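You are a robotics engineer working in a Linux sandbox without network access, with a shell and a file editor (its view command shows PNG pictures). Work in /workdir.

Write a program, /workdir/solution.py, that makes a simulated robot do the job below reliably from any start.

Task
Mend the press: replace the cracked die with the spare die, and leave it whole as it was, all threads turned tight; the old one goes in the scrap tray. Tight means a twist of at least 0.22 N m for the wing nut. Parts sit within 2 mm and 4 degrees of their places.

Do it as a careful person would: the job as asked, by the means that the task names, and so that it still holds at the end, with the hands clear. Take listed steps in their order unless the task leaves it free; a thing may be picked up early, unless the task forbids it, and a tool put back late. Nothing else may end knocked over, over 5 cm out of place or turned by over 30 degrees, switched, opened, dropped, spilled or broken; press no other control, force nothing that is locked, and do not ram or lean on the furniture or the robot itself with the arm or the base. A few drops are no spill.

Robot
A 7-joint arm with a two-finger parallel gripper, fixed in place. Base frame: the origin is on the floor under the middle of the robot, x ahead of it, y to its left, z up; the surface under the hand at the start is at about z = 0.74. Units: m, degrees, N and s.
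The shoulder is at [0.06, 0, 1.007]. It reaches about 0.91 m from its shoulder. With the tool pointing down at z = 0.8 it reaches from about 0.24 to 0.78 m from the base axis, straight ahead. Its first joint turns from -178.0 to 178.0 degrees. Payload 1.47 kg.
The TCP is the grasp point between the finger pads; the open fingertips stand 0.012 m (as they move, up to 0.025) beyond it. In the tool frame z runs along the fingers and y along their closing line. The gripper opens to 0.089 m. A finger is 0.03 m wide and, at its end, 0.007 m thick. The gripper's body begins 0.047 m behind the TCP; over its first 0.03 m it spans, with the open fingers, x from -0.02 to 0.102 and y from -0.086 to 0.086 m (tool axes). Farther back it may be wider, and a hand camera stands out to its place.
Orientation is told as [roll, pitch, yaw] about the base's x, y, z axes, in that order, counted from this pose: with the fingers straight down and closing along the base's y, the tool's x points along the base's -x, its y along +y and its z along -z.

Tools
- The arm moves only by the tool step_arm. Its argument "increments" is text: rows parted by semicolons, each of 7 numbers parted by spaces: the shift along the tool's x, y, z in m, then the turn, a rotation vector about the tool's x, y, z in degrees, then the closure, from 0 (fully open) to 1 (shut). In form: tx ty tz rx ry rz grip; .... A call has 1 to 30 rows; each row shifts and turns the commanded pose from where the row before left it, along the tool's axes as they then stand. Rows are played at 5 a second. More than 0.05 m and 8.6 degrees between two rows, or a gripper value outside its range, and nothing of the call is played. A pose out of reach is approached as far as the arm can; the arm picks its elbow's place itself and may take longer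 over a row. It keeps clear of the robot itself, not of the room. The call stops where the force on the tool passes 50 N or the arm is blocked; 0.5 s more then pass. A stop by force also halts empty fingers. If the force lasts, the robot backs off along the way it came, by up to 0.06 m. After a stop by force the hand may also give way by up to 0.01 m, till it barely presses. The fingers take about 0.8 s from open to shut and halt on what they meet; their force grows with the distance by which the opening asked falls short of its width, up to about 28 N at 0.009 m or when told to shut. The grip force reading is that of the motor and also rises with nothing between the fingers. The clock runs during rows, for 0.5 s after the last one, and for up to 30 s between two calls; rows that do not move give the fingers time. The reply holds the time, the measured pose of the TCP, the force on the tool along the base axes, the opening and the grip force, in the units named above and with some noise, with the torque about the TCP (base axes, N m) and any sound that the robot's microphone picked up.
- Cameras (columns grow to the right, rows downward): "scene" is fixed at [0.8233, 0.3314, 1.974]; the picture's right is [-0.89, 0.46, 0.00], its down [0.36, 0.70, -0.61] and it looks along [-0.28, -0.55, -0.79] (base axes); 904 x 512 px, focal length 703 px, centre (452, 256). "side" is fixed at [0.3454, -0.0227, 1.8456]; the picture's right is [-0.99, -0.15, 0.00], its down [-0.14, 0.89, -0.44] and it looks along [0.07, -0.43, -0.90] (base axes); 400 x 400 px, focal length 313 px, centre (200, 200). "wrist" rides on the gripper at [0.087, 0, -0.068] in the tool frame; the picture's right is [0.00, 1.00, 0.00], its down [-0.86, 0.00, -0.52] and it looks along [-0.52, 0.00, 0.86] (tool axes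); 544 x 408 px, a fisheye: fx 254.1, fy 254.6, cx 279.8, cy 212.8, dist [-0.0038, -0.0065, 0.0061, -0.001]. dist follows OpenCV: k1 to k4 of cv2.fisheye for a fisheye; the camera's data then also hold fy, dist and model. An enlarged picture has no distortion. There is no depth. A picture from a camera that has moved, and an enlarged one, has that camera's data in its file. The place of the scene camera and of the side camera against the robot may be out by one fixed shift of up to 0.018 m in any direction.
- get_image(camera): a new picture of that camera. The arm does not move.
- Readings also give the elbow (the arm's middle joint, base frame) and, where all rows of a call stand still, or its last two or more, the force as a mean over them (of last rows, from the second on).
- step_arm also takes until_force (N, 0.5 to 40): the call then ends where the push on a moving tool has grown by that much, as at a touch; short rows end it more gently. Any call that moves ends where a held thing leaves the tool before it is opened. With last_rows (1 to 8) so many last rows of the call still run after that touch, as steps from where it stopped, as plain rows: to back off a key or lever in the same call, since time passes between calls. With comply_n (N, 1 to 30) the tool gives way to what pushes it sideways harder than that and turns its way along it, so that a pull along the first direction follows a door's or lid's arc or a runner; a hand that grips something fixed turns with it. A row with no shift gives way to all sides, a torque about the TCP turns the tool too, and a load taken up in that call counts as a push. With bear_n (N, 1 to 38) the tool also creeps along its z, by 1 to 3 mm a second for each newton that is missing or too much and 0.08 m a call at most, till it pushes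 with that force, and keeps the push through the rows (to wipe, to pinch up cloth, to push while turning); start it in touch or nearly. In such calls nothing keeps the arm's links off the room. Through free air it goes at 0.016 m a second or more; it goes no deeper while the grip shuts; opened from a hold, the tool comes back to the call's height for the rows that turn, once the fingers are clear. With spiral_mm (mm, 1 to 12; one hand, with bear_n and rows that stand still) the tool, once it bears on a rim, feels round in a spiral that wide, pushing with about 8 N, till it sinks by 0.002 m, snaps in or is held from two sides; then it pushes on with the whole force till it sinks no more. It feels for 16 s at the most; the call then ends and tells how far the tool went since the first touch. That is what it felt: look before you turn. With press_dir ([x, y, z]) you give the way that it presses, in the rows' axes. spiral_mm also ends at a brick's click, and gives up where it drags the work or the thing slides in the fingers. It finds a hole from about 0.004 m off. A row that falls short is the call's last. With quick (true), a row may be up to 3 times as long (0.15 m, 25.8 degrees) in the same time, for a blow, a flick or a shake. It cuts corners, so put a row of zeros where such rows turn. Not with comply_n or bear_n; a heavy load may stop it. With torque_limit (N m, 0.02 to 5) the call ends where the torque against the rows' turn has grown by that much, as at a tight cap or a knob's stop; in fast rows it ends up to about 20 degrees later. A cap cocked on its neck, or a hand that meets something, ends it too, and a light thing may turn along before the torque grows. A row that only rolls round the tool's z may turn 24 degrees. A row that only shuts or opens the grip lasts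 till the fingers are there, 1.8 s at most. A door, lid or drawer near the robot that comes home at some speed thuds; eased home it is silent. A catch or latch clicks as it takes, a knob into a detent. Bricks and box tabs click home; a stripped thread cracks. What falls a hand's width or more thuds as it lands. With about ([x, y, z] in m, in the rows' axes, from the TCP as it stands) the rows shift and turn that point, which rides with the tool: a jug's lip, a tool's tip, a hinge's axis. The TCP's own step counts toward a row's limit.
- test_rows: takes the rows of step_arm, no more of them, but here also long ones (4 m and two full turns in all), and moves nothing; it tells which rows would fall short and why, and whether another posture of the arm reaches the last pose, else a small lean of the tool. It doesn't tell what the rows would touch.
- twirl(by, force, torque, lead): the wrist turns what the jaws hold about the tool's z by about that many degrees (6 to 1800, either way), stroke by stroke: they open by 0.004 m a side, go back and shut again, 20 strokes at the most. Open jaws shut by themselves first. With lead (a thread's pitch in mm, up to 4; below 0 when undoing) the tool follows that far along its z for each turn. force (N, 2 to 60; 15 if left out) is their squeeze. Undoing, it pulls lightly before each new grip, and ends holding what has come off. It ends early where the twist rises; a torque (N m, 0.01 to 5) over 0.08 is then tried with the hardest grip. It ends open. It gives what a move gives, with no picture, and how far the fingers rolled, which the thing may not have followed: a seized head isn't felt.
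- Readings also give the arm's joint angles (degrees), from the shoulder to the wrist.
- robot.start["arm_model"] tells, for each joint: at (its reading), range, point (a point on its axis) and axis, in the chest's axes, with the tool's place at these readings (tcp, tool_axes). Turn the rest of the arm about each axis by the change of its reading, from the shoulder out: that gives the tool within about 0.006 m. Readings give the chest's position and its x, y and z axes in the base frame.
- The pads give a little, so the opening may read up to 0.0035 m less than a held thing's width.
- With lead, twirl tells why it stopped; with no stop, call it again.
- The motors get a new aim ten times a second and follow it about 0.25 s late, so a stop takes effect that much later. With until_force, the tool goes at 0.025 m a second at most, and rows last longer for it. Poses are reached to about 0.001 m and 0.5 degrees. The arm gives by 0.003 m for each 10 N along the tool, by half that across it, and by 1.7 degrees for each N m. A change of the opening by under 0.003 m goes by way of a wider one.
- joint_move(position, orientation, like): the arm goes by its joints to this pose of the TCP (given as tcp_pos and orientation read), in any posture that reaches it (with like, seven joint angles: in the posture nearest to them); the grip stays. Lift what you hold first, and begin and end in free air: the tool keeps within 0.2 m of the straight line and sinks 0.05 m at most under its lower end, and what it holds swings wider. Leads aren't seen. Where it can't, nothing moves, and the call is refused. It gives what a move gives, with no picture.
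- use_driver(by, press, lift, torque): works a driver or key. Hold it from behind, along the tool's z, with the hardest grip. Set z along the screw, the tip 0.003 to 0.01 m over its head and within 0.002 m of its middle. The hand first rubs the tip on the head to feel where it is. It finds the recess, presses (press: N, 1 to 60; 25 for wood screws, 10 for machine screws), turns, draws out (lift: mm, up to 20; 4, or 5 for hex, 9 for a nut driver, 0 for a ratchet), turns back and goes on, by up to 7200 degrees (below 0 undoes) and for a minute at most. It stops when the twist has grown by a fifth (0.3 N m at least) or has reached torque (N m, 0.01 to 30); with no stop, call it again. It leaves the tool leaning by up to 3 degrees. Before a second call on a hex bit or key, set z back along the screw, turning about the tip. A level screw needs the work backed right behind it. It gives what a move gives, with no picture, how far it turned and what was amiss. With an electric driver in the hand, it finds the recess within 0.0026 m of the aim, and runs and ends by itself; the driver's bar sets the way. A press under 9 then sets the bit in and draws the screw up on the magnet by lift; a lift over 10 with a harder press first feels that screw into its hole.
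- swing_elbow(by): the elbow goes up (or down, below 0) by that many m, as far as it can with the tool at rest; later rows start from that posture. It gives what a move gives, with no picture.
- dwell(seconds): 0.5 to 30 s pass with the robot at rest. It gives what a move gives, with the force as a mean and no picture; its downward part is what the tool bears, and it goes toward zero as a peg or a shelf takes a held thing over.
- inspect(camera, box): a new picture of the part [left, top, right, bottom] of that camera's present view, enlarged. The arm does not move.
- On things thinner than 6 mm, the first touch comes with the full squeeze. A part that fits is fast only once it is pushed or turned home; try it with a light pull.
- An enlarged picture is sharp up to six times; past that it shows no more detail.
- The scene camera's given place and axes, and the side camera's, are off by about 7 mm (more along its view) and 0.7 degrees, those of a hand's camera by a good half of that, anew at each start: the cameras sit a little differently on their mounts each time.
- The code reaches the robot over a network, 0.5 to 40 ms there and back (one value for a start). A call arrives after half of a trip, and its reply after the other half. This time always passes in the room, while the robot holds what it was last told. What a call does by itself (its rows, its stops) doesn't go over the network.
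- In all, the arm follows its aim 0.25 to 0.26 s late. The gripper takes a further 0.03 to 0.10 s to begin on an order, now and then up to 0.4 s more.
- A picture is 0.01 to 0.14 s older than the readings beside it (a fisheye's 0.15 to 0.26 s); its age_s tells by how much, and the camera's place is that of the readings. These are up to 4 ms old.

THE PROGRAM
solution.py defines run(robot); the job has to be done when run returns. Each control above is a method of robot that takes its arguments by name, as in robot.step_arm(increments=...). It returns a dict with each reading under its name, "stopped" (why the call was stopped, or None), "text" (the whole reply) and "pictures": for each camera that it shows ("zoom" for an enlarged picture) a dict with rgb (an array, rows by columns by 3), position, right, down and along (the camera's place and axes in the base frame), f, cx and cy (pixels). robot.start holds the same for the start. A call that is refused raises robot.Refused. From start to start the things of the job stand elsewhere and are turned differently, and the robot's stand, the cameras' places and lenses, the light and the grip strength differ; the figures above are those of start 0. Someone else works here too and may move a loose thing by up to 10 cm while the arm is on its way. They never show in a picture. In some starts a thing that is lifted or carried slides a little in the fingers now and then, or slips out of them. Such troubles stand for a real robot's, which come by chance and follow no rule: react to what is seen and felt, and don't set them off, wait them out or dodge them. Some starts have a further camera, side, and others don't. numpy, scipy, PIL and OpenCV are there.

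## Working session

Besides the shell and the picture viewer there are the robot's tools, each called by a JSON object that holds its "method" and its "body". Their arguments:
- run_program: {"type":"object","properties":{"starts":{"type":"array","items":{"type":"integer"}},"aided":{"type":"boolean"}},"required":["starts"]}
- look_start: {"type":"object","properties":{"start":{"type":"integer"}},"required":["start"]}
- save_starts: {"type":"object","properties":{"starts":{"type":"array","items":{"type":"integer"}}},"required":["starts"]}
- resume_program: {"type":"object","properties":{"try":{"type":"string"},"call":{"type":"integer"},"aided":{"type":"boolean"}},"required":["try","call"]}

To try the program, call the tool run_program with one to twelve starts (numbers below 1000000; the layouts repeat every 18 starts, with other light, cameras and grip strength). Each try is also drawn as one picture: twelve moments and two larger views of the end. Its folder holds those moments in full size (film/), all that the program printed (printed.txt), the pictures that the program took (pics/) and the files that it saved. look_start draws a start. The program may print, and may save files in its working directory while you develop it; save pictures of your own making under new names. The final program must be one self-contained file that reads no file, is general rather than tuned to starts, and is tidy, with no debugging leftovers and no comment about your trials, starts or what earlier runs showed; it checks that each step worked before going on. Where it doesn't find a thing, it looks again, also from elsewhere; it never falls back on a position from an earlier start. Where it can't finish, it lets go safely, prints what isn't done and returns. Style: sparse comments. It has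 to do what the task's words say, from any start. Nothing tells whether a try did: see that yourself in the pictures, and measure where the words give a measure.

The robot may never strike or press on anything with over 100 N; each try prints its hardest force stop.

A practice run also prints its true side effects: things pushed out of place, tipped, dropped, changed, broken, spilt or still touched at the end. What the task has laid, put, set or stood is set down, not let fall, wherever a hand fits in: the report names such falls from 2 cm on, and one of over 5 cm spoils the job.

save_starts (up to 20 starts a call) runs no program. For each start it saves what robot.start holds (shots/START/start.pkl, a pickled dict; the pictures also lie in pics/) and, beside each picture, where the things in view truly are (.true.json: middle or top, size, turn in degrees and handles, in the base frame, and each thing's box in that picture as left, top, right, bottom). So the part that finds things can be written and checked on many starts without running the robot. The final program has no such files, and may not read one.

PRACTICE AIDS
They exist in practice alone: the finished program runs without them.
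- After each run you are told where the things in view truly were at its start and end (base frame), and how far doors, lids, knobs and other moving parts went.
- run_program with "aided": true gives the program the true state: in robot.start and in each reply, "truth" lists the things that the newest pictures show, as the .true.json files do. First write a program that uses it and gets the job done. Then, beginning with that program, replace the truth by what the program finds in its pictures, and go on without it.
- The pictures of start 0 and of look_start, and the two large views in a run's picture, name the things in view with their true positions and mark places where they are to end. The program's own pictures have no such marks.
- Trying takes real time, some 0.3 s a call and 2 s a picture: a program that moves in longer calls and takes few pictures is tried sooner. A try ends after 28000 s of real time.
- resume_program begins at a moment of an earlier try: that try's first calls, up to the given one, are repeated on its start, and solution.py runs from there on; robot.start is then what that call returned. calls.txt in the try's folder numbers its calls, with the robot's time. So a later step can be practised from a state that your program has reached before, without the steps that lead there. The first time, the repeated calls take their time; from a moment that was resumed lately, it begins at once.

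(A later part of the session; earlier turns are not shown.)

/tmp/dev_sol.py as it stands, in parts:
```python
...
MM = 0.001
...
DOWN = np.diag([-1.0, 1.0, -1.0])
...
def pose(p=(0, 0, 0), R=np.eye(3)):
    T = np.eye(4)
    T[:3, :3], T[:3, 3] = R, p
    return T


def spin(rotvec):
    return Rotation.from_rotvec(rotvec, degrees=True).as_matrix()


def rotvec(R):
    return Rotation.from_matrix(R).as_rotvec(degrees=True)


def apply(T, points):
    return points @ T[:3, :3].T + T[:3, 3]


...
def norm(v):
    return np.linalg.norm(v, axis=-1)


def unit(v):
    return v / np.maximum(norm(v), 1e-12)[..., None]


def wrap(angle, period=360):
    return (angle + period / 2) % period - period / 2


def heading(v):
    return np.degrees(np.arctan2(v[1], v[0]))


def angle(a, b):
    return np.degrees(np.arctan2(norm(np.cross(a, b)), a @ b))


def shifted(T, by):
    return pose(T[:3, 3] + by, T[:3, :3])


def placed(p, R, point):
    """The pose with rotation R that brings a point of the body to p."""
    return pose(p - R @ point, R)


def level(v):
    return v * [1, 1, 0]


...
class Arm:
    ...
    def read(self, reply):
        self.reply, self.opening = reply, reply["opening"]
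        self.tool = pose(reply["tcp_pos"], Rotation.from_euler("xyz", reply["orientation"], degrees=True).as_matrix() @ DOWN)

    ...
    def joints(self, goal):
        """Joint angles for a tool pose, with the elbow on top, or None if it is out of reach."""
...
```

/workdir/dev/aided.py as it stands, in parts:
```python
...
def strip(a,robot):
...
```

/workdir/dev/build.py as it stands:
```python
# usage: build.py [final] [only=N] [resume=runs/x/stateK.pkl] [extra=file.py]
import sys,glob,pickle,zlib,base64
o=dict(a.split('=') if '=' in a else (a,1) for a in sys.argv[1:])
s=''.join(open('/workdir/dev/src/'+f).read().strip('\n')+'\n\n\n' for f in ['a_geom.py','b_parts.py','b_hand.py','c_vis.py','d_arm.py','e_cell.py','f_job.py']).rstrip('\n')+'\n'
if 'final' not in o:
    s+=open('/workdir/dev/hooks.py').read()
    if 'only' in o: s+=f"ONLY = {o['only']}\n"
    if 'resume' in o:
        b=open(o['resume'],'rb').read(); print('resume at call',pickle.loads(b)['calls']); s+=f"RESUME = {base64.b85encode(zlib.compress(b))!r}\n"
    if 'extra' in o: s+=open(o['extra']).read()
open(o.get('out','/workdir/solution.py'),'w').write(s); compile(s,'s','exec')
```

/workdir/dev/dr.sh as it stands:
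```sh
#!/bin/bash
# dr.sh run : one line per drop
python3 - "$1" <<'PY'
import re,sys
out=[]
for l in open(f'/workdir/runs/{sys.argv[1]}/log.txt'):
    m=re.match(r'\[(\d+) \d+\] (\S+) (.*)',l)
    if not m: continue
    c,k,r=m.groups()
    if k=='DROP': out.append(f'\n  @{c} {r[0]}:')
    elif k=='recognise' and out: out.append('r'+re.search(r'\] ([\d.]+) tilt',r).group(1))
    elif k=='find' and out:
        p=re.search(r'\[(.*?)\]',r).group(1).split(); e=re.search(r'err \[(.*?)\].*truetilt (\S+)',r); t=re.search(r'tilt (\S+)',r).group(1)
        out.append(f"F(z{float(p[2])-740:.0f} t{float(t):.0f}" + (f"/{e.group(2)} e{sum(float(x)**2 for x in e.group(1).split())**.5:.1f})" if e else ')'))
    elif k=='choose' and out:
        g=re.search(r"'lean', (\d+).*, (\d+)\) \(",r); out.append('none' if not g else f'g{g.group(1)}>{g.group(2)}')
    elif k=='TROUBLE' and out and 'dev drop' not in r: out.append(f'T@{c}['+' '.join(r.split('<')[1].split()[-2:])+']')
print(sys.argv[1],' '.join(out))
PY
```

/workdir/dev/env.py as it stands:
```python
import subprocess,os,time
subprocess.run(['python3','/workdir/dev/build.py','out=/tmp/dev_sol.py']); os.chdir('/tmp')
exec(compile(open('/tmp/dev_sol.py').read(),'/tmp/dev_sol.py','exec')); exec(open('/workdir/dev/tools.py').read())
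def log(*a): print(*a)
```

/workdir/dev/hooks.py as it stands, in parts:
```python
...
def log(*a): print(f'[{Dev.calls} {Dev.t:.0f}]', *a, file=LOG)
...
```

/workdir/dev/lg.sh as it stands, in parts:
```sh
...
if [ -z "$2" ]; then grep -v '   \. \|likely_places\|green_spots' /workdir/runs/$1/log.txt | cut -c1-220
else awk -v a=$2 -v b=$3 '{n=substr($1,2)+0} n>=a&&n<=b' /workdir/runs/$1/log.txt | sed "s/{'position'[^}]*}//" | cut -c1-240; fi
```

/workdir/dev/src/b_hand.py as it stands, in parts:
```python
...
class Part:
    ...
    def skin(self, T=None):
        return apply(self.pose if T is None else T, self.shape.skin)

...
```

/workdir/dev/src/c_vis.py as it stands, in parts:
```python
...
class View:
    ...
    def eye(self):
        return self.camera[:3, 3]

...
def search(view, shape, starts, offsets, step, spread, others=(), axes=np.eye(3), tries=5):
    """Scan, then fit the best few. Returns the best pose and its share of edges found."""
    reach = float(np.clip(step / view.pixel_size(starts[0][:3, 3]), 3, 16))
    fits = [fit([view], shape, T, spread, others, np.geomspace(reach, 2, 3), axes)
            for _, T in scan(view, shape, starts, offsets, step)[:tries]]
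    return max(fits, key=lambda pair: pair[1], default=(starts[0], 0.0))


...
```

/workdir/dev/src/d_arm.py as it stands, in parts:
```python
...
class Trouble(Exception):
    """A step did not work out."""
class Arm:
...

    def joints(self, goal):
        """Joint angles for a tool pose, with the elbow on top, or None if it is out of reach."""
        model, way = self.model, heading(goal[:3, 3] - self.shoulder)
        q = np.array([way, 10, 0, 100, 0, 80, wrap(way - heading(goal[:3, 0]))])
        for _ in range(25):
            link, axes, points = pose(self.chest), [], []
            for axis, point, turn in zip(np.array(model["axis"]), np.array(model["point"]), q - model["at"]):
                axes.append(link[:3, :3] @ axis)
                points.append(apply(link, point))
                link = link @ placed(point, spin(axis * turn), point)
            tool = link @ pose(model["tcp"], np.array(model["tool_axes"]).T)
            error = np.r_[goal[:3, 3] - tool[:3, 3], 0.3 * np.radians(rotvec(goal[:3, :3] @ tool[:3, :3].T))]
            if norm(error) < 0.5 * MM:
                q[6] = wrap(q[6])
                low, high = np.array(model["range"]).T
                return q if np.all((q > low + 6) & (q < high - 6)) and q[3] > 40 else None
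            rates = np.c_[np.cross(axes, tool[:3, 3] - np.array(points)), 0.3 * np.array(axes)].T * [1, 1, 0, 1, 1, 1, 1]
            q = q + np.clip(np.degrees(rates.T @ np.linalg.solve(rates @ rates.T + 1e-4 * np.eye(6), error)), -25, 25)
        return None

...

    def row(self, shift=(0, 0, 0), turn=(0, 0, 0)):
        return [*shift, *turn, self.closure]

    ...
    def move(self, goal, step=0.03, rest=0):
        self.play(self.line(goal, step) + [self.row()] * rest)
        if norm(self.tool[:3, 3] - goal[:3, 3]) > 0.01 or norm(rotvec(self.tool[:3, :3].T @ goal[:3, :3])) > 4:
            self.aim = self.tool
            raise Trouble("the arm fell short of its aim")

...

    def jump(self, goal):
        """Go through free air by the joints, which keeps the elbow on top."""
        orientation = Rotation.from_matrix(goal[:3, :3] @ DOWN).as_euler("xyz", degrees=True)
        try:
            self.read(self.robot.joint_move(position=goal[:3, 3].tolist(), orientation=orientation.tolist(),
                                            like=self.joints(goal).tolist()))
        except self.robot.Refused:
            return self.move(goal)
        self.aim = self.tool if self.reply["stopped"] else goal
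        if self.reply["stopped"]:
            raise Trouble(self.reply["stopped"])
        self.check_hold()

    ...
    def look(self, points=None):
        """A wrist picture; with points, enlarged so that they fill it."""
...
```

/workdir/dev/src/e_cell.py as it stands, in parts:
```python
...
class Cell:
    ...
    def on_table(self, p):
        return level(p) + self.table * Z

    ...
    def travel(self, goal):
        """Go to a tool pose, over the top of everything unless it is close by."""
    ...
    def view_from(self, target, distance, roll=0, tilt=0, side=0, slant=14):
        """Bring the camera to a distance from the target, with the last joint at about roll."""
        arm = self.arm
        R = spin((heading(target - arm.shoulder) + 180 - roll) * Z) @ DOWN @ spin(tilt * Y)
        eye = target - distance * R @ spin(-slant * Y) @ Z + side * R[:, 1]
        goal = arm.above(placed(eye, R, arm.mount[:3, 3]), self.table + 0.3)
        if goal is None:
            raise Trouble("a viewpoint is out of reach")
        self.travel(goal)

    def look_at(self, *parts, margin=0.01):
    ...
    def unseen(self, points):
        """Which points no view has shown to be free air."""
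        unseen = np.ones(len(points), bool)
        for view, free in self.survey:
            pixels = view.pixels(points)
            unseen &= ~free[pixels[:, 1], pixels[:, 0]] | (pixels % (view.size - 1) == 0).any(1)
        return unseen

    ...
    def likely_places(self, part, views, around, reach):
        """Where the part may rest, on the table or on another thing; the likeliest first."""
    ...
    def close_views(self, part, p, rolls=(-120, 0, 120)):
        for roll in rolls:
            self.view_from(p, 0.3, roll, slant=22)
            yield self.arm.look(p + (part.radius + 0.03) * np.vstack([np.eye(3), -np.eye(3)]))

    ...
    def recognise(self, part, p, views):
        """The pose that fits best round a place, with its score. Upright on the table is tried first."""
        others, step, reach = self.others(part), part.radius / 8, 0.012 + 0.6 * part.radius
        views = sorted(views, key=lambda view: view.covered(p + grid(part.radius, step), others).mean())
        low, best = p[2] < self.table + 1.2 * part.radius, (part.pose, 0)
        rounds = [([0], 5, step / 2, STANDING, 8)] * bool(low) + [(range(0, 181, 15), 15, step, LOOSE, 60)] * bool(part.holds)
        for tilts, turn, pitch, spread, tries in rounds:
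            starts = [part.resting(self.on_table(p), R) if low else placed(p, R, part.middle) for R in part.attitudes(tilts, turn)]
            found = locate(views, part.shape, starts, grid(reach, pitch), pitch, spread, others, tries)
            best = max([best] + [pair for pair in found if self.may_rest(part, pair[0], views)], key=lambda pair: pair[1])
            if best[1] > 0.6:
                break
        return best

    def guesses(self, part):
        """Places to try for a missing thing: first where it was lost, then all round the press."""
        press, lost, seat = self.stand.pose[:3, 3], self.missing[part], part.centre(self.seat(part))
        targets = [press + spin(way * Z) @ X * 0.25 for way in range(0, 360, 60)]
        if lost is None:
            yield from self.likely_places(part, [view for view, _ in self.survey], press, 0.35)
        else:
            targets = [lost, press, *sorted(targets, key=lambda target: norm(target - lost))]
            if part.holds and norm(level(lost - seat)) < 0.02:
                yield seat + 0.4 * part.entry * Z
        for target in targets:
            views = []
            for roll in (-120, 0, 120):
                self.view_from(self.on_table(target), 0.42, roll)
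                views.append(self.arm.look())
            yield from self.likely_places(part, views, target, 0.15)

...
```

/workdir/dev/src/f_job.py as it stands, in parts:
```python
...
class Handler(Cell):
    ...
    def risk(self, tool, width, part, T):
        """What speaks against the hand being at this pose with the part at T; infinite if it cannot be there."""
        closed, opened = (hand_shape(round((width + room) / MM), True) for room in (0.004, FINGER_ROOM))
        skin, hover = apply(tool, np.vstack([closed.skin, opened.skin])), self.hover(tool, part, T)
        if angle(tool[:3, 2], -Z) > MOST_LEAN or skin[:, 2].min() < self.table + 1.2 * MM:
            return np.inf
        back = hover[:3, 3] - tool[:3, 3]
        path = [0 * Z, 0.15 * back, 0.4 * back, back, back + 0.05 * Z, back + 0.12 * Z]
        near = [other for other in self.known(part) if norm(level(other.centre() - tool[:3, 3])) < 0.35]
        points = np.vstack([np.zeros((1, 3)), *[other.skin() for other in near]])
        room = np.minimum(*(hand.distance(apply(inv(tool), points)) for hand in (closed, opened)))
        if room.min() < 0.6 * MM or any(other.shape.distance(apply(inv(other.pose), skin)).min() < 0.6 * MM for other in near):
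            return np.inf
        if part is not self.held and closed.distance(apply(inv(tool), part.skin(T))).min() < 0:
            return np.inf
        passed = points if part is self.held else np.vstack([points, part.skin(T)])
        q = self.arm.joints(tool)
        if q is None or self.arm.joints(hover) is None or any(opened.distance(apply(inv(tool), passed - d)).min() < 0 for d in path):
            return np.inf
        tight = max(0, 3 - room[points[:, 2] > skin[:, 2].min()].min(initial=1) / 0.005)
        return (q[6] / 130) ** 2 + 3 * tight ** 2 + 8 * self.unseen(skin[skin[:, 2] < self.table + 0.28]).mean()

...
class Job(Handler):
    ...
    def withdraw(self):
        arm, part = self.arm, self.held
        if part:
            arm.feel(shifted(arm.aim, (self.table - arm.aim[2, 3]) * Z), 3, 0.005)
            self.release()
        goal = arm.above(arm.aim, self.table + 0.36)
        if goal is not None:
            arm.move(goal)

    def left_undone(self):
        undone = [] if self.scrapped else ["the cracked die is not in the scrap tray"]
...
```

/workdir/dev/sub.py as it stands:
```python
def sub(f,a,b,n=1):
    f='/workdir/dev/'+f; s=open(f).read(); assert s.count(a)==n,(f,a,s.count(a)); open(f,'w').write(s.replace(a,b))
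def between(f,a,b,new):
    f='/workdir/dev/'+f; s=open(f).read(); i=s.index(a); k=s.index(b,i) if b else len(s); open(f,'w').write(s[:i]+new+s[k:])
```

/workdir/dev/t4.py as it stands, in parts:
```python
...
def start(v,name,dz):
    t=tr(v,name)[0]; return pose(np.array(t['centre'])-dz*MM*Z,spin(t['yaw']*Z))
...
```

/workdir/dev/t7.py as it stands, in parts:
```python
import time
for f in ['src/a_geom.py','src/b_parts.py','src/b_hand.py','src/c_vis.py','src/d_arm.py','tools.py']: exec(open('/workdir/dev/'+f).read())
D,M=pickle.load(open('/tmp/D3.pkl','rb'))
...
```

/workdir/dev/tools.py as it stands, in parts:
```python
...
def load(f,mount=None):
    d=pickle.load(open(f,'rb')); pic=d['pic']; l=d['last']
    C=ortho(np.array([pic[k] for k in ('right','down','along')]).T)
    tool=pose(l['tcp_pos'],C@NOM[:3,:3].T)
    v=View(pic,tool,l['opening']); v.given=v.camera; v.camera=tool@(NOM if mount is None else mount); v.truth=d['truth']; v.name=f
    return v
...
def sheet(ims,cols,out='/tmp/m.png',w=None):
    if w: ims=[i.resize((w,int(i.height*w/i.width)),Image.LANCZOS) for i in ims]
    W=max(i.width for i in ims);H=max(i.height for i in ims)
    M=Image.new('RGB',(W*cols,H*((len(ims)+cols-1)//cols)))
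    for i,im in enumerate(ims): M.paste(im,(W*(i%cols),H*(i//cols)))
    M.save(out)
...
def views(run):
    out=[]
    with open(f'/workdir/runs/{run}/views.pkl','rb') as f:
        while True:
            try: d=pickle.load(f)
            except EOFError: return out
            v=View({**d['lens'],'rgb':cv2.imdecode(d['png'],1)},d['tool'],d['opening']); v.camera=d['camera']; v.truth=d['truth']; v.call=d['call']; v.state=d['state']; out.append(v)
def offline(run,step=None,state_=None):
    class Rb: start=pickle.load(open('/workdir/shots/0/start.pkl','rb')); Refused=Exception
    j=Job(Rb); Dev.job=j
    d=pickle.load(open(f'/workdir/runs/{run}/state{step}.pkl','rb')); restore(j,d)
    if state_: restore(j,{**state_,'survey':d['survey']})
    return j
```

```bash
cd /workdir/runs; for r in 027_start1{26,27,28,29,30,31,32,33,34,35,36,37}; do echo == $r; grep -h 'TROUBLE\|REFUSED' $r/log.txt | grep -v 'dev drop' | cut -c1-330 | awk '!s[substr($0,index($0,"]"))]++' | head -8; done
```

```text
== 027_start126
[111 190] TROUBLE clear_away stopped in row 8: the held thing left the tool; the commanded pose is now the measured one < clear_away set_down travel move play
[142 259] TROUBLE clear_away the second wing nut is not where it should be < clear_away grip take_hold lose
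[359 657] TROUBLE clear_away stopped in row 9: the held thing left the tool; the commanded pose is now the measured one < clear_away set_down travel move play
[390 705] TROUBLE clear_away stopped in row 10: the held thing left the tool; the commanded pose is now the measured one < clear_away set_down travel move play
== 027_start127
[318 597] REFUSED joint_move {'position': [0.30705220359442, -0.4259362128439539, 1.0440862502836472], 'orientation': [0.0785117159534225, -39.34570042413718, 59.97906760305567], 'like': [-74.29925138043724, 24.14916191895162, 0.0, 76.19160191621286, 28.32925141181623, 107.3029489359434, 47.51654417419388]} it found no way there
[399 747] REFUSED joint_move {'position': [0.3275294507198143, -0.3862708329841247, 1.0582164168572141], 'orientation': [34.02643327676155, -41.87494282228486, -159.6734158730748], 'like': [-34.62108291269057, -11.566608740902712, 0.0, 127.20203083095737, -57.365416635588524, 66.8260299536671, -42.81411926347633]} it found no wa
[400 750] TROUBLE clear_away the arm fell short of its aim < clear_away set_down travel jump move
== 027_start128
[330 685] TROUBLE clear_away stopped in row 7: the held thing left the tool; the commanded pose is now the measured one < clear_away set_down travel move play
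== 027_start129
[166 306] TROUBLE clear_away the second wing nut is not where it should be < clear_away grip confirm lose
[254 486] TROUBLE clear_away the arm fell short of its aim < clear_away set_down travel move
== 027_start130
[105 181] TROUBLE clear_away a place is out of reach < clear_away set_down travel
[206 373] REFUSED joint_move {'position': [0.2424570509844224, -0.3159289235894558, 1.0452280852438693], 'orientation': [-0.04128152217304089, 41.98265007490614, 104.46128225499965], 'like': [-55.31849357575093, -51.91269849710418, 0.0, 161.43781988759162, -25.126226922942383, 32.83651024308993, 36.81504244877803]} it found no w
[306 567] REFUSED joint_move {'position': [0.1700006852761392, -0.21158592976291324, 1.0399999999999998], 'orientation': [0.0, 0.0, -126.42799733961029], 'like': [-62.577358881322986, -48.6922532007632, 0.0, 143.829189388435, 0.0062643596469916275, 84.86688110465974, -116.14992711424298]} it found no way there; nothing moved
[310 588] REFUSED joint_move {'position': [0.16602221672125908, -0.24345544776013098, 1.0399999999999998], 'orientation': [0.0, 0.0, 113.57200266038976], 'like': [-66.47925101598618, -42.776402994598705, 0.0, 140.8115380042316, 0.006103335647793167, 81.97114104690642, -0.05203660070822025]} it found no way there; nothing moved
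[311 590] TROUBLE find the arm fell short of its aim < find recognise close_views view_from travel jump move
[349 650] REFUSED joint_move {'position': [0.17009477923300903, -0.21565760630786834, 1.0399999999999998], 'orientation': [0.0, 0.0, -126.79348947861727], 'like': [-63.00119022714176, -47.883568755876524, 0.0, 143.43797415639858, 0.006241911191841911, 84.44986039605075, -116.2082984442054]} it found no way there; nothing moved
[353 670] REFUSED joint_move {'position': [0.16591309603403753, -0.24750109724464525, 1.0399999999999998], 'orientation': [0.0, 0.0, 113.20651052138273], 'like': [-66.84407228722247, -41.980902558630675, 0.0, 140.37562118410818, 0.006082071643506082, 81.61175592847401, -0.05138873177074288]} it found no way there; nothing moved
== 027_start131
[52 80] REFUSED joint_move {'position': [0.4072851568467069, -0.22692207805586664, 1.0461845947455737], 'orientation': [-46.7289072139623, -26.605124350575753, 2.178057989418241], 'like': [-21.977807038071873, -36.47055129740618, 0.0, 152.69355047377297, -61.33777783052713, 37.8963224730135, -150.45162276462145]} it found no way
== 027_start132
[376 683] TROUBLE clear_away the bridge is not where it should be < clear_away grip lose
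== 027_start133
[486 1069] TROUBLE clear_away the bridge is not where it should be < clear_away set_down set_down confirm lose
== 027_start134
[278 484] REFUSED joint_move {'position': [0.2518473425551123, -0.3259893913185529, 1.0587697156227827], 'orientation': [20.957380515079556, -51.46626864237885, -99.86802808234543], 'like': [-59.08420437378437, -53.48715613634636, 0.0, 166.33804648838606, -41.822313671922, 18.052664047466305, -115.03560463978378]} it found no wa
[308 546] REFUSED joint_move {'position': [0.18111895874224834, -0.1923018222786253, 1.0401], 'orientation': [0.0, 0.0, 123.31799658908218], 'like': [-57.79222394499232, -51.13252300032353, 0.0, 144.87754116960443, 0.005417231808881688, 86.26237704097697, -1.1091036212021947]} it found no way there; nothing moved
[312 551] REFUSED joint_move {'position': [0.14548624362370244, -0.1658870598488735, 1.0401], 'orientation': [0.0, 0.0, 3.3179965890821994], 'like': [-62.71527685670208, -60.323369775306574, 0.0, 148.3986340228901, 0.0050787708865815025, 91.92945711580306, 113.96767824950314]} it found no way there; nothing moved
[370 676] REFUSED joint_move {'position': [0.1711221361551889, -0.1404247402502865, 1.0401], 'orientation': [0.0, 0.0, -119.34949288474704], 'like': [-51.630823318076104, -62.064090221643255, 0.0, 148.9431832302641, 0.005005823258811441, 93.12558305815095, -112.2803961877099]} it found no way there; nothing moved
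[374 685] REFUSED joint_move {'position': [0.1640172939965804, -0.1842077424182619, 1.0401], 'orientation': [0.0, 0.0, 120.65050711525296], 'like': [-60.5419742106663, -54.65674018319938, 0.0, 146.34786335925352, 0.005301456485802403, 88.31527819313725, -1.1914320358283703]} it found no way there; nothing moved
[375 686] TROUBLE find the arm fell short of its aim < find recognise close_views view_from travel jump move
[461 866] REFUSED joint_move {'position': [0.17133430027479135, -0.14459979019947192, 1.0401], 'orientation': [0.0, 0.0, -119.96489313179939], 'like': [-52.39169360321482, -61.253474574524915, 0.0, 148.6990172610343, 0.005039565185269436, 92.55890597063205, -112.42585724126455]} it found no way there; nothing moved
[465 875] REFUSED joint_move {'position': [0.16375961423385343, -0.18830395696101648, 1.0401], 'orientation': [0.0, 0.0, 120.03510686820064], 'like': [-61.13828313053131, -53.879886414091544, 0.0, 146.0367519684998, 0.0053286887067844095, 87.84976088638687, -1.1723263126800418]} it found no way there; nothing moved
== 027_start135
[318 576] TROUBLE find a viewpoint is out of reach < find recognise close_views view_from
== 027_start136
[416 761] TROUBLE find a viewpoint is out of reach < find recognise close_views view_from
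== 027_start137
[135 246] REFUSED joint_move {'position': [0.2568922199753834, -0.3628039313164293, 1.0405808192807164], 'orientation': [-2.6583249407050515, 59.973279975106564, 144.2142378674133], 'like': [-71.66062722326808, -38.438036820060965, 0.0, 157.10467458463543, 78.03567589868487, 33.813724968173055, -96.15492549101896]} it found no w
[162 295] TROUBLE clear_away stopped in row 7: the held thing left the tool; the commanded pose is now the measured one < clear_away set_down travel move play
[216 399] TROUBLE clear_away stopped in row 4: the held thing left the tool; the commanded pose is now the measured one < clear_away set_down travel move play
```

```bash
cd /workdir/dev; cat tools.py | cut -c1-260
```

```text
import pickle, json, glob, os
from PIL import Image, ImageDraw
NOMR=np.array([[0,1,0],[-0.8556,0,-0.5178],[-0.5178,0,0.8556]]).T
NOM=pose([0.0866,0,-0.0674],NOMR)
def ortho(R):
    u,_,v=np.linalg.svd(R); return u@v
NOM[:3,:3]=ortho(NOMR)
def load(f,mount=None):
    d=pickle.load(open(f,'rb')); pic=d['pic']; l=d['last']
    C=ortho(np.array([pic[k] for k in ('right','down','along')]).T)
    tool=pose(l['tcp_pos'],C@NOM[:3,:3].T)
    v=View(pic,tool,l['opening']); v.given=v.camera; v.camera=tool@(NOM if mount is None else mount); v.truth=d['truth']; v.name=f
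    return v
def tr(v,name): return [t for t in v.truth if t['name']==name]
def overlay(v,items,k=2,others=(),reach=None,crop=None):
    im=Image.fromarray(v.rgb).resize((v.rgb.shape[1]*k,v.rgb.shape[0]*k),Image.BICUBIC); dr=ImageDraw.Draw(im)
    for shape,T in items:
        P,t=v.edges(shape,T,others)
        if not len(P): continue
        px,n=v.trace(P,t,T); off,cl=v.match(px,n,2)
        for p,o,c in zip((px+0.5)*k-0.5,off,cl):
            col=(0,255,255) if c>0.3 and abs(o)<1 else (255,0,255) if c>0.3 else (0,0,255)
            dr.ellipse([p[0]-1,p[1]-1,p[0]+1,p[1]+1],fill=col)
    return im.crop([c*k for c in crop]) if crop else im
def sheet(ims,cols,out='/tmp/m.png',w=None):
    if w: ims=[i.resize((w,int(i.height*w/i.width)),Image.LANCZOS) for i in ims]
    W=max(i.width for i in ims);H=max(i.height for i in ims)
    M=Image.new('RGB',(W*cols,H*((len(ims)+cols-1)//cols)))
    for i,im in enumerate(ims): M.paste(im,(W*(i%cols),H*(i//cols)))
    M.save(out)
np.set_printoptions(precision=2,suppress=True,linewidth=160)
def views(run):
    out=[]
    with open(f'/workdir/runs/{run}/views.pkl','rb') as f:
        while True:
            try: d=pickle.load(f)
            except EOFError: return out
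            v=View({**d['lens'],'rgb':cv2.imdecode(d['png'],1)},d['tool'],d['opening']); v.camera=d['camera']; v.truth=d['truth']; v.call=d['call']; v.state=d['state']; out.append(v)
def offline(run,step=None,state_=None):
    class Rb: start=pickle.load(open('/workdir/shots/0/start.pkl','rb')); Refused=Exception
    j=Job(Rb); Dev.job=j
    d=pickle.load(open(f'/workdir/runs/{run}/state{step}.pkl','rb')); restore(j,d)
    if state_: restore(j,{**state_,'survey':d['survey']})
    return j
```

```bash
cd /workdir/runs; python3 - <<'E'
import re,glob,numpy as np
ref=[];ok=[]
for f in glob.glob('02[3-7]_start*/log.txt'):
    for l in open(f):
        if 'REFUSED joint_move' in l:
            q=eval(re.search(r"'like': (\[.*?\])",l).group(1)); p=eval(re.search(r"'position': (\[.*?\])",l).group(1)); o=eval(re.search(r"'orientation': (\[.*?\])",l).group(1))
            ref.append((f[:12],np.round(p,2).tolist(),np.round(o).tolist(),np.round(q).astype(int).tolist(),l.split('}')[-1].strip()[:60]))
        elif '   . joint' in l:
            m=re.search(r" j (\[.*?\])",l)
            if m: ok.append(eval(m.group(1)))
for r in ref: print(*r)
ok=np.array(ok); print(len(ok)); 
print(ok[np.argsort(ok[:,1])[:14]].round())
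print(ok[np.argsort(-ok[:,3])[:8]].round())
import pickle
s=pickle.load(open('/workdir/shots/0/start.pkl','rb')); print(s['arm_model'])
E
grep -n "\[39[89]\|\[400" 027_start127/log.txt | sed "s/{'position'[^}]*}//" | cut -c1-300; grep -n "\[25[2-4]" 027_start129/log.txt | sed "s/{'position'[^}]*}//" | cut -c1-300;  grep -n "\[31[5-9]" 027_start127/log.txt | sed "s/{'position'[^}]*}//" | cut -c1-300
```

```text
027_start134 [0.25, -0.33, 1.06] [21.0, -51.0, -100.0] [-59, -53, 0, 166, -42, 18, -115] it found no way there; nothing moved
027_start134 [0.18, -0.19, 1.04] [0.0, 0.0, 123.0] [-58, -51, 0, 145, 0, 86, -1] it found no way there; nothing moved
027_start134 [0.15, -0.17, 1.04] [0.0, 0.0, 3.0] [-63, -60, 0, 148, 0, 92, 114] it found no way there; nothing moved
027_start134 [0.17, -0.14, 1.04] [0.0, 0.0, -119.0] [-52, -62, 0, 149, 0, 93, -112] it found no way there; nothing moved
027_start134 [0.16, -0.18, 1.04] [0.0, 0.0, 121.0] [-61, -55, 0, 146, 0, 88, -1] it found no way there; nothing moved
027_start134 [0.18, -0.19, 1.04] [0.0, 0.0, 123.0] [-58, -51, 0, 145, 0, 86, -1] it found no way there; nothing moved
027_start134 [0.15, -0.17, 1.04] [0.0, 0.0, 3.0] [-63, -60, 0, 148, 0, 92, 114] it found no way there; nothing moved
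027_start134 [0.17, -0.14, 1.04] [0.0, 0.0, -120.0] [-52, -61, 0, 149, 0, 93, -112] it found no way there; nothing moved
027_start134 [0.16, -0.19, 1.04] [0.0, 0.0, 120.0] [-61, -54, 0, 146, 0, 88, -1] it found no way there; nothing moved
027_start134 [0.18, -0.19, 1.04] [0.0, 0.0, 123.0] [-58, -51, 0, 145, 0, 86, -1] it found no way there; nothing moved
027_start134 [0.15, -0.17, 1.04] [0.0, 0.0, 3.0] [-63, -60, 0, 148, 0, 92, 114] it found no way there; nothing moved
027_start134 [0.17, -0.14, 1.04] [0.0, 0.0, -121.0] [-53, -62, 0, 149, 0, 93, -112] it found no way there; nothing moved
027_start134 [0.16, -0.19, 1.04] [0.0, 0.0, 119.0] [-62, -54, 0, 146, 0, 88, -1] it found no way there; nothing moved
027_start134 [0.19, -0.15, 1.04] [0.0, 0.0, -117.0] [-50, -58, 0, 148, 0, 90, -113] it found no way there; nothing moved
027_start134 [0.18, -0.2, 1.04] [0.0, 0.0, 123.0] [-58, -50, 0, 145, 0, 86, -1] it found no way there; nothing moved
027_start134 [0.18, -0.19, 1.04] [0.0, 0.0, 123.0] [-58, -51, 0, 145, 0, 86, -1] it found no way there; nothing moved
027_start134 [0.15, -0.17, 1.04] [0.0, 0.0, 3.0] [-63, -60, 0, 148, 0, 92, 114] it found no way there; nothing moved
027_start134 [0.17, -0.14, 1.04] [0.0, 0.0, -120.0] [-52, -61, 0, 149, 0, 93, -112] it found no way there; nothing moved
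027_start134 [0.16, -0.19, 1.04] [0.0, 0.0, 120.0] [-61, -54, 0, 146, 0, 88, -1] it found no way there; nothing moved
027_start130 [0.24, -0.32, 1.05] [-0.0, 42.0, 104.0] [-55, -52, 0, 161, -25, 33, 37] it found no way there; nothing moved
027_start130 [0.17, -0.21, 1.04] [0.0, 0.0, -126.0] [-63, -49, 0, 144, 0, 85, -116] it found no way there; nothing moved
027_start130 [0.17, -0.24, 1.04] [0.0, 0.0, 114.0] [-66, -43, 0, 141, 0, 82, 0] it found no way there; nothing moved
027_start130 [0.17, -0.21, 1.04] [0.0, 0.0, -126.0] [-63, -49, 0, 144, 0, 85, -116] it found no way there; nothing moved
027_start130 [0.17, -0.24, 1.04] [0.0, 0.0, 114.0] [-66, -43, 0, 141, 0, 82, 0] it found no way there; nothing moved
027_start130 [0.17, -0.22, 1.04] [0.0, 0.0, -127.0] [-63, -48, 0, 143, 0, 84, -116] it found no way there; nothing moved
027_start130 [0.17, -0.25, 1.04] [0.0, 0.0, 113.0] [-67, -42, 0, 140, 0, 82, 0] it found no way there; nothing moved
027_start130 [0.17, -0.21, 1.04] [0.0, 0.0, -126.0] [-63, -49, 0, 144, 0, 85, -116] it found no way there; nothing moved
027_start130 [0.17, -0.24, 1.04] [0.0, 0.0, 114.0] [-66, -43, 0, 141, 0, 82, 0] it found no way there; nothing moved
027_start130 [0.17, -0.21, 1.04] [0.0, 0.0, -126.0] [-63, -49, 0, 144, 0, 85, -116] it found no way there; nothing moved
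027_start130 [0.17, -0.24, 1.04] [0.0, 0.0, 114.0] [-66, -43, 0, 141, 0, 82, 0] it found no way there; nothing moved
027_start130 [0.17, -0.21, 1.04] [0.0, 0.0, -126.0] [-63, -49, 0, 144, 0, 85, -116] it found no way there; nothing moved
027_start130 [0.17, -0.24, 1.04] [0.0, 0.0, 114.0] [-66, -43, 0, 141, 0, 82, 0] it found no way there; nothing moved
027_start130 [0.17, -0.22, 1.04] [0.0, 0.0, -127.0] [-63, -48, 0, 143, 0, 84, -116] it found no way there; nothing moved
027_start130 [0.17, -0.25, 1.04] [0.0, 0.0, 113.0] [-67, -42, 0, 140, 0, 82, 0] it found no way there; nothing moved
027_start130 [0.17, -0.21, 1.04] [0.0, 0.0, -126.0] [-63, -49, 0, 144, 0, 85, -116] it found no way there; nothing moved
027_start130 [0.17, -0.24, 1.04] [0.0, 0.0, 114.0] [-66, -43, 0, 141, 0, 82, 0] it found no way there; nothing moved
027_start130 [0.17, -0.21, 1.04] [0.0, 0.0, -126.0] [-63, -49, 0, 144, 0, 85, -116] it found no way there; nothing moved
027_start130 [0.17, -0.24, 1.04] [0.0, 0.0, 114.0] [-66, -43, 0, 141, 0, 82, 0] it found no way there; nothing moved
027_start130 [0.17, -0.21, 1.04] [0.0, 0.0, -126.0] [-63, -49, 0, 144, 0, 85, -116] it found no way there; nothing moved
027_start130 [0.17, -0.24, 1.04] [0.0, 0.0, 114.0] [-66, -43, 0, 141, 0, 82, 0] it found no way there; nothing moved
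027_start130 [0.17, -0.21, 1.04] [0.0, 0.0, -126.0] [-63, -49, 0, 144, 0, 85, -116] it found no way there; nothing moved
027_start130 [0.17, -0.24, 1.04] [0.0, 0.0, 114.0] [-66, -43, 0, 141, 0, 82, 0] it found no way there; nothing moved
027_start130 [0.17, -0.21, 1.04] [0.0, 0.0, -126.0] [-63, -49, 0, 144, 0, 85, -116] it found no way there; nothing moved
027_start130 [0.17, -0.24, 1.04] [0.0, 0.0, 114.0] [-66, -43, 0, 141, 0, 82, 0] it found no way there; nothing moved
027_start130 [0.17, -0.21, 1.04] [0.0, 0.0, -126.0] [-63, -49, 0, 144, 0, 85, -116] it found no way there; nothing moved
027_start130 [0.17, -0.24, 1.04] [0.0, 0.0, 114.0] [-66, -43, 0, 141, 0, 82, 0] it found no way there; nothing moved
027_start130 [0.17, -0.21, 1.04] [0.0, 0.0, -126.0] [-63, -49, 0, 144, 0, 85, -116] it found no way there; nothing moved
027_start130 [0.17, -0.24, 1.04] [0.0, 0.0, 114.0] [-66, -43, 0, 141, 0, 82, 0] it found no way there; nothing moved
027_start130 [0.17, -0.21, 1.04] [0.0, 0.0, -126.0] [-63, -49, 0, 144, 0, 85, -116] it found no way there; nothing moved
027_start130 [0.17, -0.24, 1.04] [0.0, 0.0, 114.0] [-66, -43, 0, 141, 0, 82, 0] it found no way there; nothing moved
027_start131 [0.41, -0.23, 1.05] [-47.0, -27.0, 2.0] [-22, -36, 0, 153, -61, 38, -150] it found no way there; nothing moved
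027_start137 [0.26, -0.36, 1.04] [-3.0, 60.0, 144.0] [-72, -38, 0, 157, 78, 34, -96] it found no way there; nothing moved
027_start127 [0.31, -0.43, 1.04] [0.0, -39.0, 60.0] [-74, 24, 0, 76, 28, 107, 48] it found no way there; nothing moved
027_start127 [0.33, -0.39, 1.06] [34.0, -42.0, -160.0] [-35, -12, 0, 127, -57, 67, -43] it found no way there; nothing moved
0
465:[398 747]    . step_ 9  [0.3164, -0.41, 1.0576] [0.0, -0.1, -30.6] F [0.0, 0.0, -0.2] M [0.0, 0.01, 0.0] op 0.0042 j -5.5 152.5  
466:[399 747] REFUSED joint_move  it found no way there; nothing moved
467:[400 750]    . step_ 16  [0.3233, -0.3956, 1.057] [6.5, -35.6, -101.9] F [-0.9, -0.9, 0.0] M [-0.02, -0.05, -0.02] op 0.0042 j 43.1 175.6  
468:[400 750] TROUBLE clear_away the arm fell short of its aim < clear_away set_down travel jump move
279:[252 481]    . step_ 9  [0.3476, -0.3734, 1.0544] [0.0, 0.1, -30.0] F [0.4, -0.5, -1.7] M [0.03, 0.03, -0.01] op 0.0039 j -3.4 157.7  
280:[253 485]    . joint 1  [0.5257, -0.4415, 1.0547] [0.1, -0.1, 159.7] F [-0.4, -0.8, -0.1] M [0.01, 0.01, 0.01] op 0.0039 j 1.3 -22.8  
281:[254 486]    . step_ 3  [0.5357, -0.4501, 1.0532] [0.1, 0.0, 159.7] F [-0.6, -0.7, -0.4] M [0.0, -0.03, 0.0] op 0.0039 j 1.1 -22.9  
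282:[254 486] TROUBLE clear_away the arm fell short of its aim < clear_away set_down travel move
366:[315 592]    . step_ 2  [0.3904, -0.3243, 0.7678] [-4.3, 60.2, 33.1] F [-0.04, 0.08, -0.01] M [-0.02, -0.01, -0.02] op 0.0393 j -3.2 152.6  
367:[315 592] take_hold second wing nut 0.0393 (0.0s) []
368:[316 594]    . step_ 6 {'until_force': 14} [0.3904, -0.3244, 0.7911] [-4.3, 60.2, 33.1] F [-0.6, -0.4, -0.9] M [-0.01, 0.0, 0.01] op 0.0393 j -3.4 150.9  
369:[316 594] choose second wing nut (-147, 'lean', 60, 'w', 0.0385, 'tcp', array([  0.02, -24.59,  10.26]), array([ 316.19, -410.09,  750.06]), -30, 24) (0.2s) []
370:[317 597]    . step_ 9  [0.3914, -0.3259, 1.0418] [-4.2, 60.2, 33.1] F [0.5, -0.4, 0.3] M [-0.03, 0.0, -0.03] op 0.0393 j -5.9 129.5  
371:[318 597] REFUSED joint_move  it found no way there; nothing moved
372:[319 600]    . step_ 13  [0.3081, -0.4252, 1.0446] [-0.3, -39.6, 60.3] F [0.8, 0.0, -0.6] M [-0.03, -0.03, -0.03] op 0.0393 j -20.1 43.1  Traceback (most recent call last):
  File "<stdin>", line 13, in <module>
IndexError: too many indices for array: array is 1-dimensional, but 2 were indexed
```

View /workdir/start0/pics/000_scene.png

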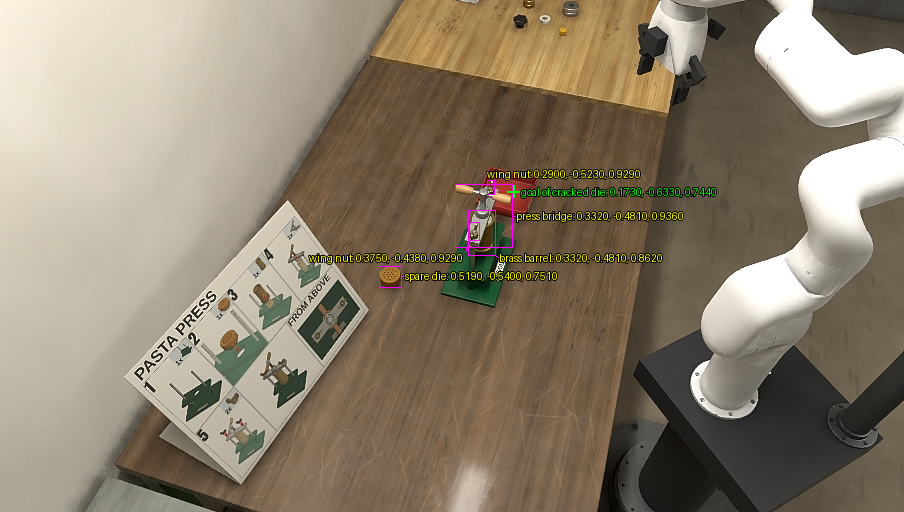

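```bash
cd /workdir/dev; cat > /tmp/a.py <<'E'
exec(open('/workdir/dev/env.py').read())
import re
j=offline('025_start100',3)
ok=[]
for f in glob.glob('/workdir/runs/02[5-7]_start*/log.txt'):
    for l in open(f):
        if '   . joint' in l:
            m=re.search(r"\} (\[.*?\]) (\[.*?\]) F",l)
            p,o=eval(m.group(1)),eval(m.group(2))
            T=pose(p,Rotation.from_euler('xyz',o,degrees=True).as_matrix()@DOWN)
            q=j.arm.joints(T)
            if q is not None: ok.append([*q,norm(level(T[:3,3]-j.arm.shoulder))*1000,p[2]*1000,angle(T[:3,2],-Z)])
ok=np.array(ok); print(len(ok))
print(ok[np.argsort(ok[:,1])[:14]].round().astype(int))
print(ok[np.argsort(-ok[:,3])[:8]].round().astype(int))
print(j.arm.model['range'])
E
python3 /tmp/a.py
```

```text
1847
[[ -50  -59    0  148    0   91 -113  195 1040    0]
 [ -50  -59    0  148    0   91 -113  195 1041    0]
 [ -50  -59    0  148    0   91 -113  195 1040    0]
 [ -50  -58    0  148    0   91 -113  195 1040    0]
 [ -37  -38    0  138    0   80  116  287 1040    0]
 [ -38  -38    0  148  -51   61  -59  372 1054   47]
 [ -54  -37    0  149   32   67   86  320  999   30]
 [ -63  -37    0  131    0   86  118  291 1079    0]
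 [ -63  -37    0  131    0   85  118  291 1079    0]
 [ -62  -37    0  142   46   79   71  337 1074   45]
 [ -63  -37    0  131    0   85  118  292 1079    0]
 [ -28  -37    0  137    0   79 -115  295 1040    0]
 [ -63  -36    0  131    0   85  118  292 1078    0]
 [  69  -35    0  139  -42   92   72  297 1074   45]]
[[ -71  -35    0  157   38    9  -42  437 1042   50]
 [ -16  -33    0  150  -64   77 -121  359 1055   61]
 [ -54  -37    0  149   32   67   86  320  999   30]
 [ -38  -38    0  148  -51   61  -59  372 1054   47]
 [ -50  -59    0  148    0   91 -113  195 1040    0]
 [ -50  -59    0  148    0   91 -113  195 1040    0]
 [ -50  -59    0  148    0   91 -113  195 1041    0]
 [ -50  -58    0  148    0   91 -113  195 1040    0]]
[[-175.0, 175.0], [-116.0, 118.0], [-175.0, 175.0], [-3.0, 181.0], [-175.0, 175.0], [-95.0, 178.0], [-175.0, 175.0]]
```

```bash
cd /workdir/dev; cat > /tmp/e.py <<'E'
exec(open('sub.py').read())
between('src/d_arm.py','    def joints(self, goal):','    def row(self','''    def chain(self, q):
        """The tool pose at some joint angles, with the axis of each joint and a point on it."""
        model, link, axes, points = self.model, pose(self.chest), [], []
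        for axis, point, turn in zip(np.array(model["axis"]), np.array(model["point"]), q - model["at"]):
            axes.append(link[:3, :3] @ axis)
            points.append(apply(link, point))
            link = link @ placed(point, spin(axis * turn), point)
        return link @ pose(model["tcp"], np.array(model["tool_axes"]).T), np.array(axes), np.array(points)

    def joints(self, goal):
        """Joint angles for a tool pose, with the elbow on top; None if the arm would be too stretched or folded."""
        way = heading(goal[:3, 3] - self.shoulder)
        q = np.array([way, 10, 0, 100, 0, 80, wrap(way - heading(goal[:3, 0]))])
        for _ in range(25):
            tool, axes, points = self.chain(q)
            error = np.r_[goal[:3, 3] - tool[:3, 3], 0.3 * np.radians(rotvec(goal[:3, :3] @ tool[:3, :3].T))]
            if norm(error) < 0.5 * MM:
                q[6] = wrap(q[6])
                low, high = np.array(self.model["range"]).T
                return q if np.all((q > low + 6) & (q < high - 6)) and q[1] > -38 and 40 < q[3] < 150 else None
            rates = np.c_[np.cross(axes, tool[:3, 3] - points), 0.3 * axes].T * [1, 1, 0, 1, 1, 1, 1]
            q = q + np.clip(np.degrees(rates.T @ np.linalg.solve(rates @ rates.T + 1e-4 * np.eye(6), error)), -25, 25)
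        return None

    def above(self, T, height):
        """T raised to a height, and moved toward the shoulder or away from it as far as the reach demands."""
        T, out = shifted(T, max(height - T[2, 3], 0) * Z), level(T[:3, 3] - self.shoulder)
        for by in np.arange(0, 0.3, 0.01):
            goal = shifted(T, by * unit(out) * (1 if norm(out) < 0.48 else -1))
            if self.joints(goal) is not None:
                return goal
        return None

''')
between('src/d_arm.py','    def jump(self, goal):','        self.aim = self.tool if self.reply["stopped"] else goal','''    def jump(self, goal):
        """Go through free air by the joints, which keeps the elbow on top."""
        orientation = Rotation.from_matrix(goal[:3, :3] @ DOWN).as_euler("xyz", degrees=True)
        end = self.joints(goal)
        try:
            self.read(self.robot.joint_move(position=goal[:3, 3].tolist(), orientation=orientation.tolist(), like=end.tolist()))
        except self.robot.Refused:
            path = zip(np.linspace(self.aim[:3, 3], goal[:3, 3], 5), np.linspace(self.reply["joint angles"], end, 5))
            for p, q in list(path)[1:-1]:
                self.move(pose(p, self.chain(q)[0][:3, :3]))
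            return self.move(goal)
''')
sub('src/e_cell.py','''        """Bring the camera to a distance from the target, with the last joint at about roll."""''','''        """Bring the camera to a distance from the target, with the last joint at about roll. Returns whether it could."""''')
sub('src/e_cell.py','''        if goal is None:
            raise Trouble("a viewpoint is out of reach")
        self.travel(goal)
''','''        if goal is not None:
            self.travel(goal)
        return goal is not None
''')
sub('src/e_cell.py','''            self.view_from(p, 0.3, roll, slant=22)
            yield self.arm.look(p + (part.radius + 0.03) * np.vstack([np.eye(3), -np.eye(3)]))''','''            if self.view_from(p, 0.3, roll, slant=22):
                yield self.arm.look(p + (part.radius + 0.03) * np.vstack([np.eye(3), -np.eye(3)]))''')
sub('src/e_cell.py','''            views = []
            for roll in (-120, 0, 120):
                self.view_from(self.on_table(target), 0.42, roll)
                views.append(self.arm.look())
            yield from self.likely_places(part, views, target, 0.15)''','''            views = [self.arm.look() for roll in (-120, 0, 120) if self.view_from(self.on_table(target), 0.42, roll)]
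            if views:
                yield from self.likely_places(part, views, target, 0.15)''')
sub('src/e_cell.py','''        for tilts, turn, pitch, spread, tries in rounds:''','''        for tilts, turn, pitch, spread, tries in rounds if len(views) > 1 else ():''')
sub('src/f_job.py','8 * self.unseen(skin[skin[:, 2] < self.table + 0.28]).mean()','8 * np.mean(self.unseen(skin) & (skin[:, 2] < self.table + 0.28))')
E
python3 /tmp/e.py; cd /workdir/runs; grep -h " recognise " 02[57]_start*/log.txt | python3 -c "
import sys,re,collections
d=collections.defaultdict(list)
for l in sys.stdin:
    m=re.search(r'recognise (.*?) \[.*?\] ([\d.]+) tilt (\d+)',l)
    if float(m.group(2))>0.4: d[m.group(1).split()[-1]].append((float(m.group(2)),int(m.group(3))))
for k,v in d.items(): print(k,sorted(v))
"; cd /workdir/dev; ./dr.sh 027_start131; ./dr.sh 027_start136; ./dr.sh 027_start132
```

```text
027_start131 
  @54 t: r0.84 F(z11 t0/0 e0.2) g0>0 
  @90 t: r0.84 F(z11 t0/0 e1.0) g0>0 
  @126 t: r0.85 F(z11 t0/0 e0.7) g0>0 
  @162 t: r0.82 F(z11 t0/0 e0.5) g0>0 
  @198 t: r0.62 F(z11 t0/180 e0.5) g0>0 
  @235 t: r0.62 F(z11 t0/180 e0.5)
027_start136 
  @245 s: r0.86 F(z83 t0/0 e0.4) g20>0 g20>0 g0>0 
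  @301 p: r0.6 F(z11 t0/180 e0.1) g10>0 
  @336 s: r0.27 r0.23 r0.16 r0.27 r0.29 T@416[close_views view_from] r0.27 r0.28 r0.15 r0.25 r0.26 T@492[close_views view_from] r0.27 r0.27 r0.15 r0.33 r0.23 T@568[close_views view_from] r0.27 r0.32 r0.36 r0.3 r0.22 T@644[close_views view_from] r0.27 r0.16 r0.28 r0.31 T@711[close_views view_from]
027_start132 
  @202 t: r0.61 F(z38 t66/66 e1.0) g30>66 g29>0 g0>0 
  @257 t: r0.79 F(z49 t0/0 e0.6) g0>0 
  @295 t: r0.59 F(z38 t66/66 e1.0) g30>66 g29>0 g0>0 
  @351 t: r0.59 F(z42 t134/134 e0.6) none T@376[grip lose] r0.52 F(z42 t134/134 e0.7) none T@397[grip lose] r0.55 F(z42 t134/134 e0.7) none T@418[grip lose] r0.56 F(z42 t134/134 e0.6) none T@439[grip lose] r0.53 F(z42 t134/134 e0.7) none T@460[grip lose] r0.55 F(z42 t134/134 e0.7) none T@481[grip lose] r0.52 F(z42 t134/134 e0.7) none T@502[grip lose] r0.56 F(z42 t134/134 e0.5) none T@523[grip lose] r0.55 F(z42 t134/134 e0.7) none T@544[grip lose] r0.55 F(z42 t134/134 e0.7) none T@565[grip lose] r0.55 F(z42 t134/134 e0.5) none T@586[grip lose]Traceback (most recent call last):
  File "<string>", line 6, in <module>
    if float(m.group(2))>0.4: d[m.group(1).split()[-1]].append((float(m.group(2)),int(m.group(3))))
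             ^^^^^^^
AttributeError: 'NoneType' object has no attribute 'group'
```

```bash
cd /workdir/runs; grep -h "\] recognise " 02[57]_start*/log.txt | python3 -c "
import sys,re,collections
d=collections.defaultdict(list)
for l in sys.stdin:
    m=re.search(r'recognise (.*?) \[.*?\] ([\d.]+) tilt (\d+)',l)
    if float(m.group(2))>0.36: d[m.group(1).split()[-1]].append(m.group(2)+('' if m.group(3)=='0' else '/'+m.group(3)))
for k,v in d.items(): print(k,*sorted(v))
"; cd /workdir/dev; cat > /tmp/a.py <<'E'
exec(open('/workdir/dev/env.py').read())
V=views('027_start131')
vs=[v for v in V if 198<v.call<225]
print([v.call for v in vs])
V2=views('027_start136'); w=[v for v in V2 if 336<v.call<365]
print([v.call for v in w]); print([t for v in V2 if v.call>336 for t in v.truth if t['name']=='cracked die'][:1])
sheet([Image.fromarray(v.rgb) for v in vs[3:6]+w[:6]],3,w=400)
E
python3 /tmp/a.py
```

```text
tray 0.58 0.58 0.58 0.6 0.6 0.62 0.64 0.64 0.64 0.64 0.64 0.65 0.65 0.66 0.66 0.67 0.67 0.67 0.67 0.67 0.68 0.69 0.69 0.69
die 0.6 0.62 0.62 0.78 0.8 0.82 0.83 0.83 0.83 0.83 0.83 0.83 0.84 0.84 0.84 0.84 0.84 0.84 0.85 0.85 0.85 0.86 0.86 0.86 0.86 0.87 0.87 0.87 0.87 0.88 0.9 0.91
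nut 0.37/105 0.43/65 0.47/103 0.51/85 0.53/85 0.59/122 0.6/85 0.61/122 0.62 0.63 0.63/121 0.64 0.64 0.64 0.64 0.64 0.65 0.65 0.65/1 0.66 0.66 0.66/123 0.66/18 0.66/91 0.67 0.67/122 0.67/123 0.67/90 0.68 0.68/1 0.68/123 0.69 0.69/123 0.69/123 0.69/90 0.69/91 0.69/92 0.69/92 0.7/125 0.7/39 0.7/90 0.7/90 0.7/90 0.7/92 0.71 0.71/89 0.72/82 0.74/92 0.75
bridge 0.52/134 0.52/134 0.53/134 0.55/134 0.55/134 0.55/134 0.55/134 0.55/135 0.56/134 0.56/134 0.57/66 0.58/135 0.59/134 0.59/66 0.61/66 0.61/66 0.62/67 0.7 0.75 0.78 0.79
barrel 0.73/91
[207, 210, 213, 216, 219, 222, 223]
[344, 347, 350, 353, 356, 359, 362]
[{'name': 'cracked die', 'centre': [0.754, -0.667, 0.766], 'size': [0.046, 0.046, 0.022], 'yaw': -153.0, 'tilt': 90, 'foot_top_z': [0.734, 0.798]}]
```

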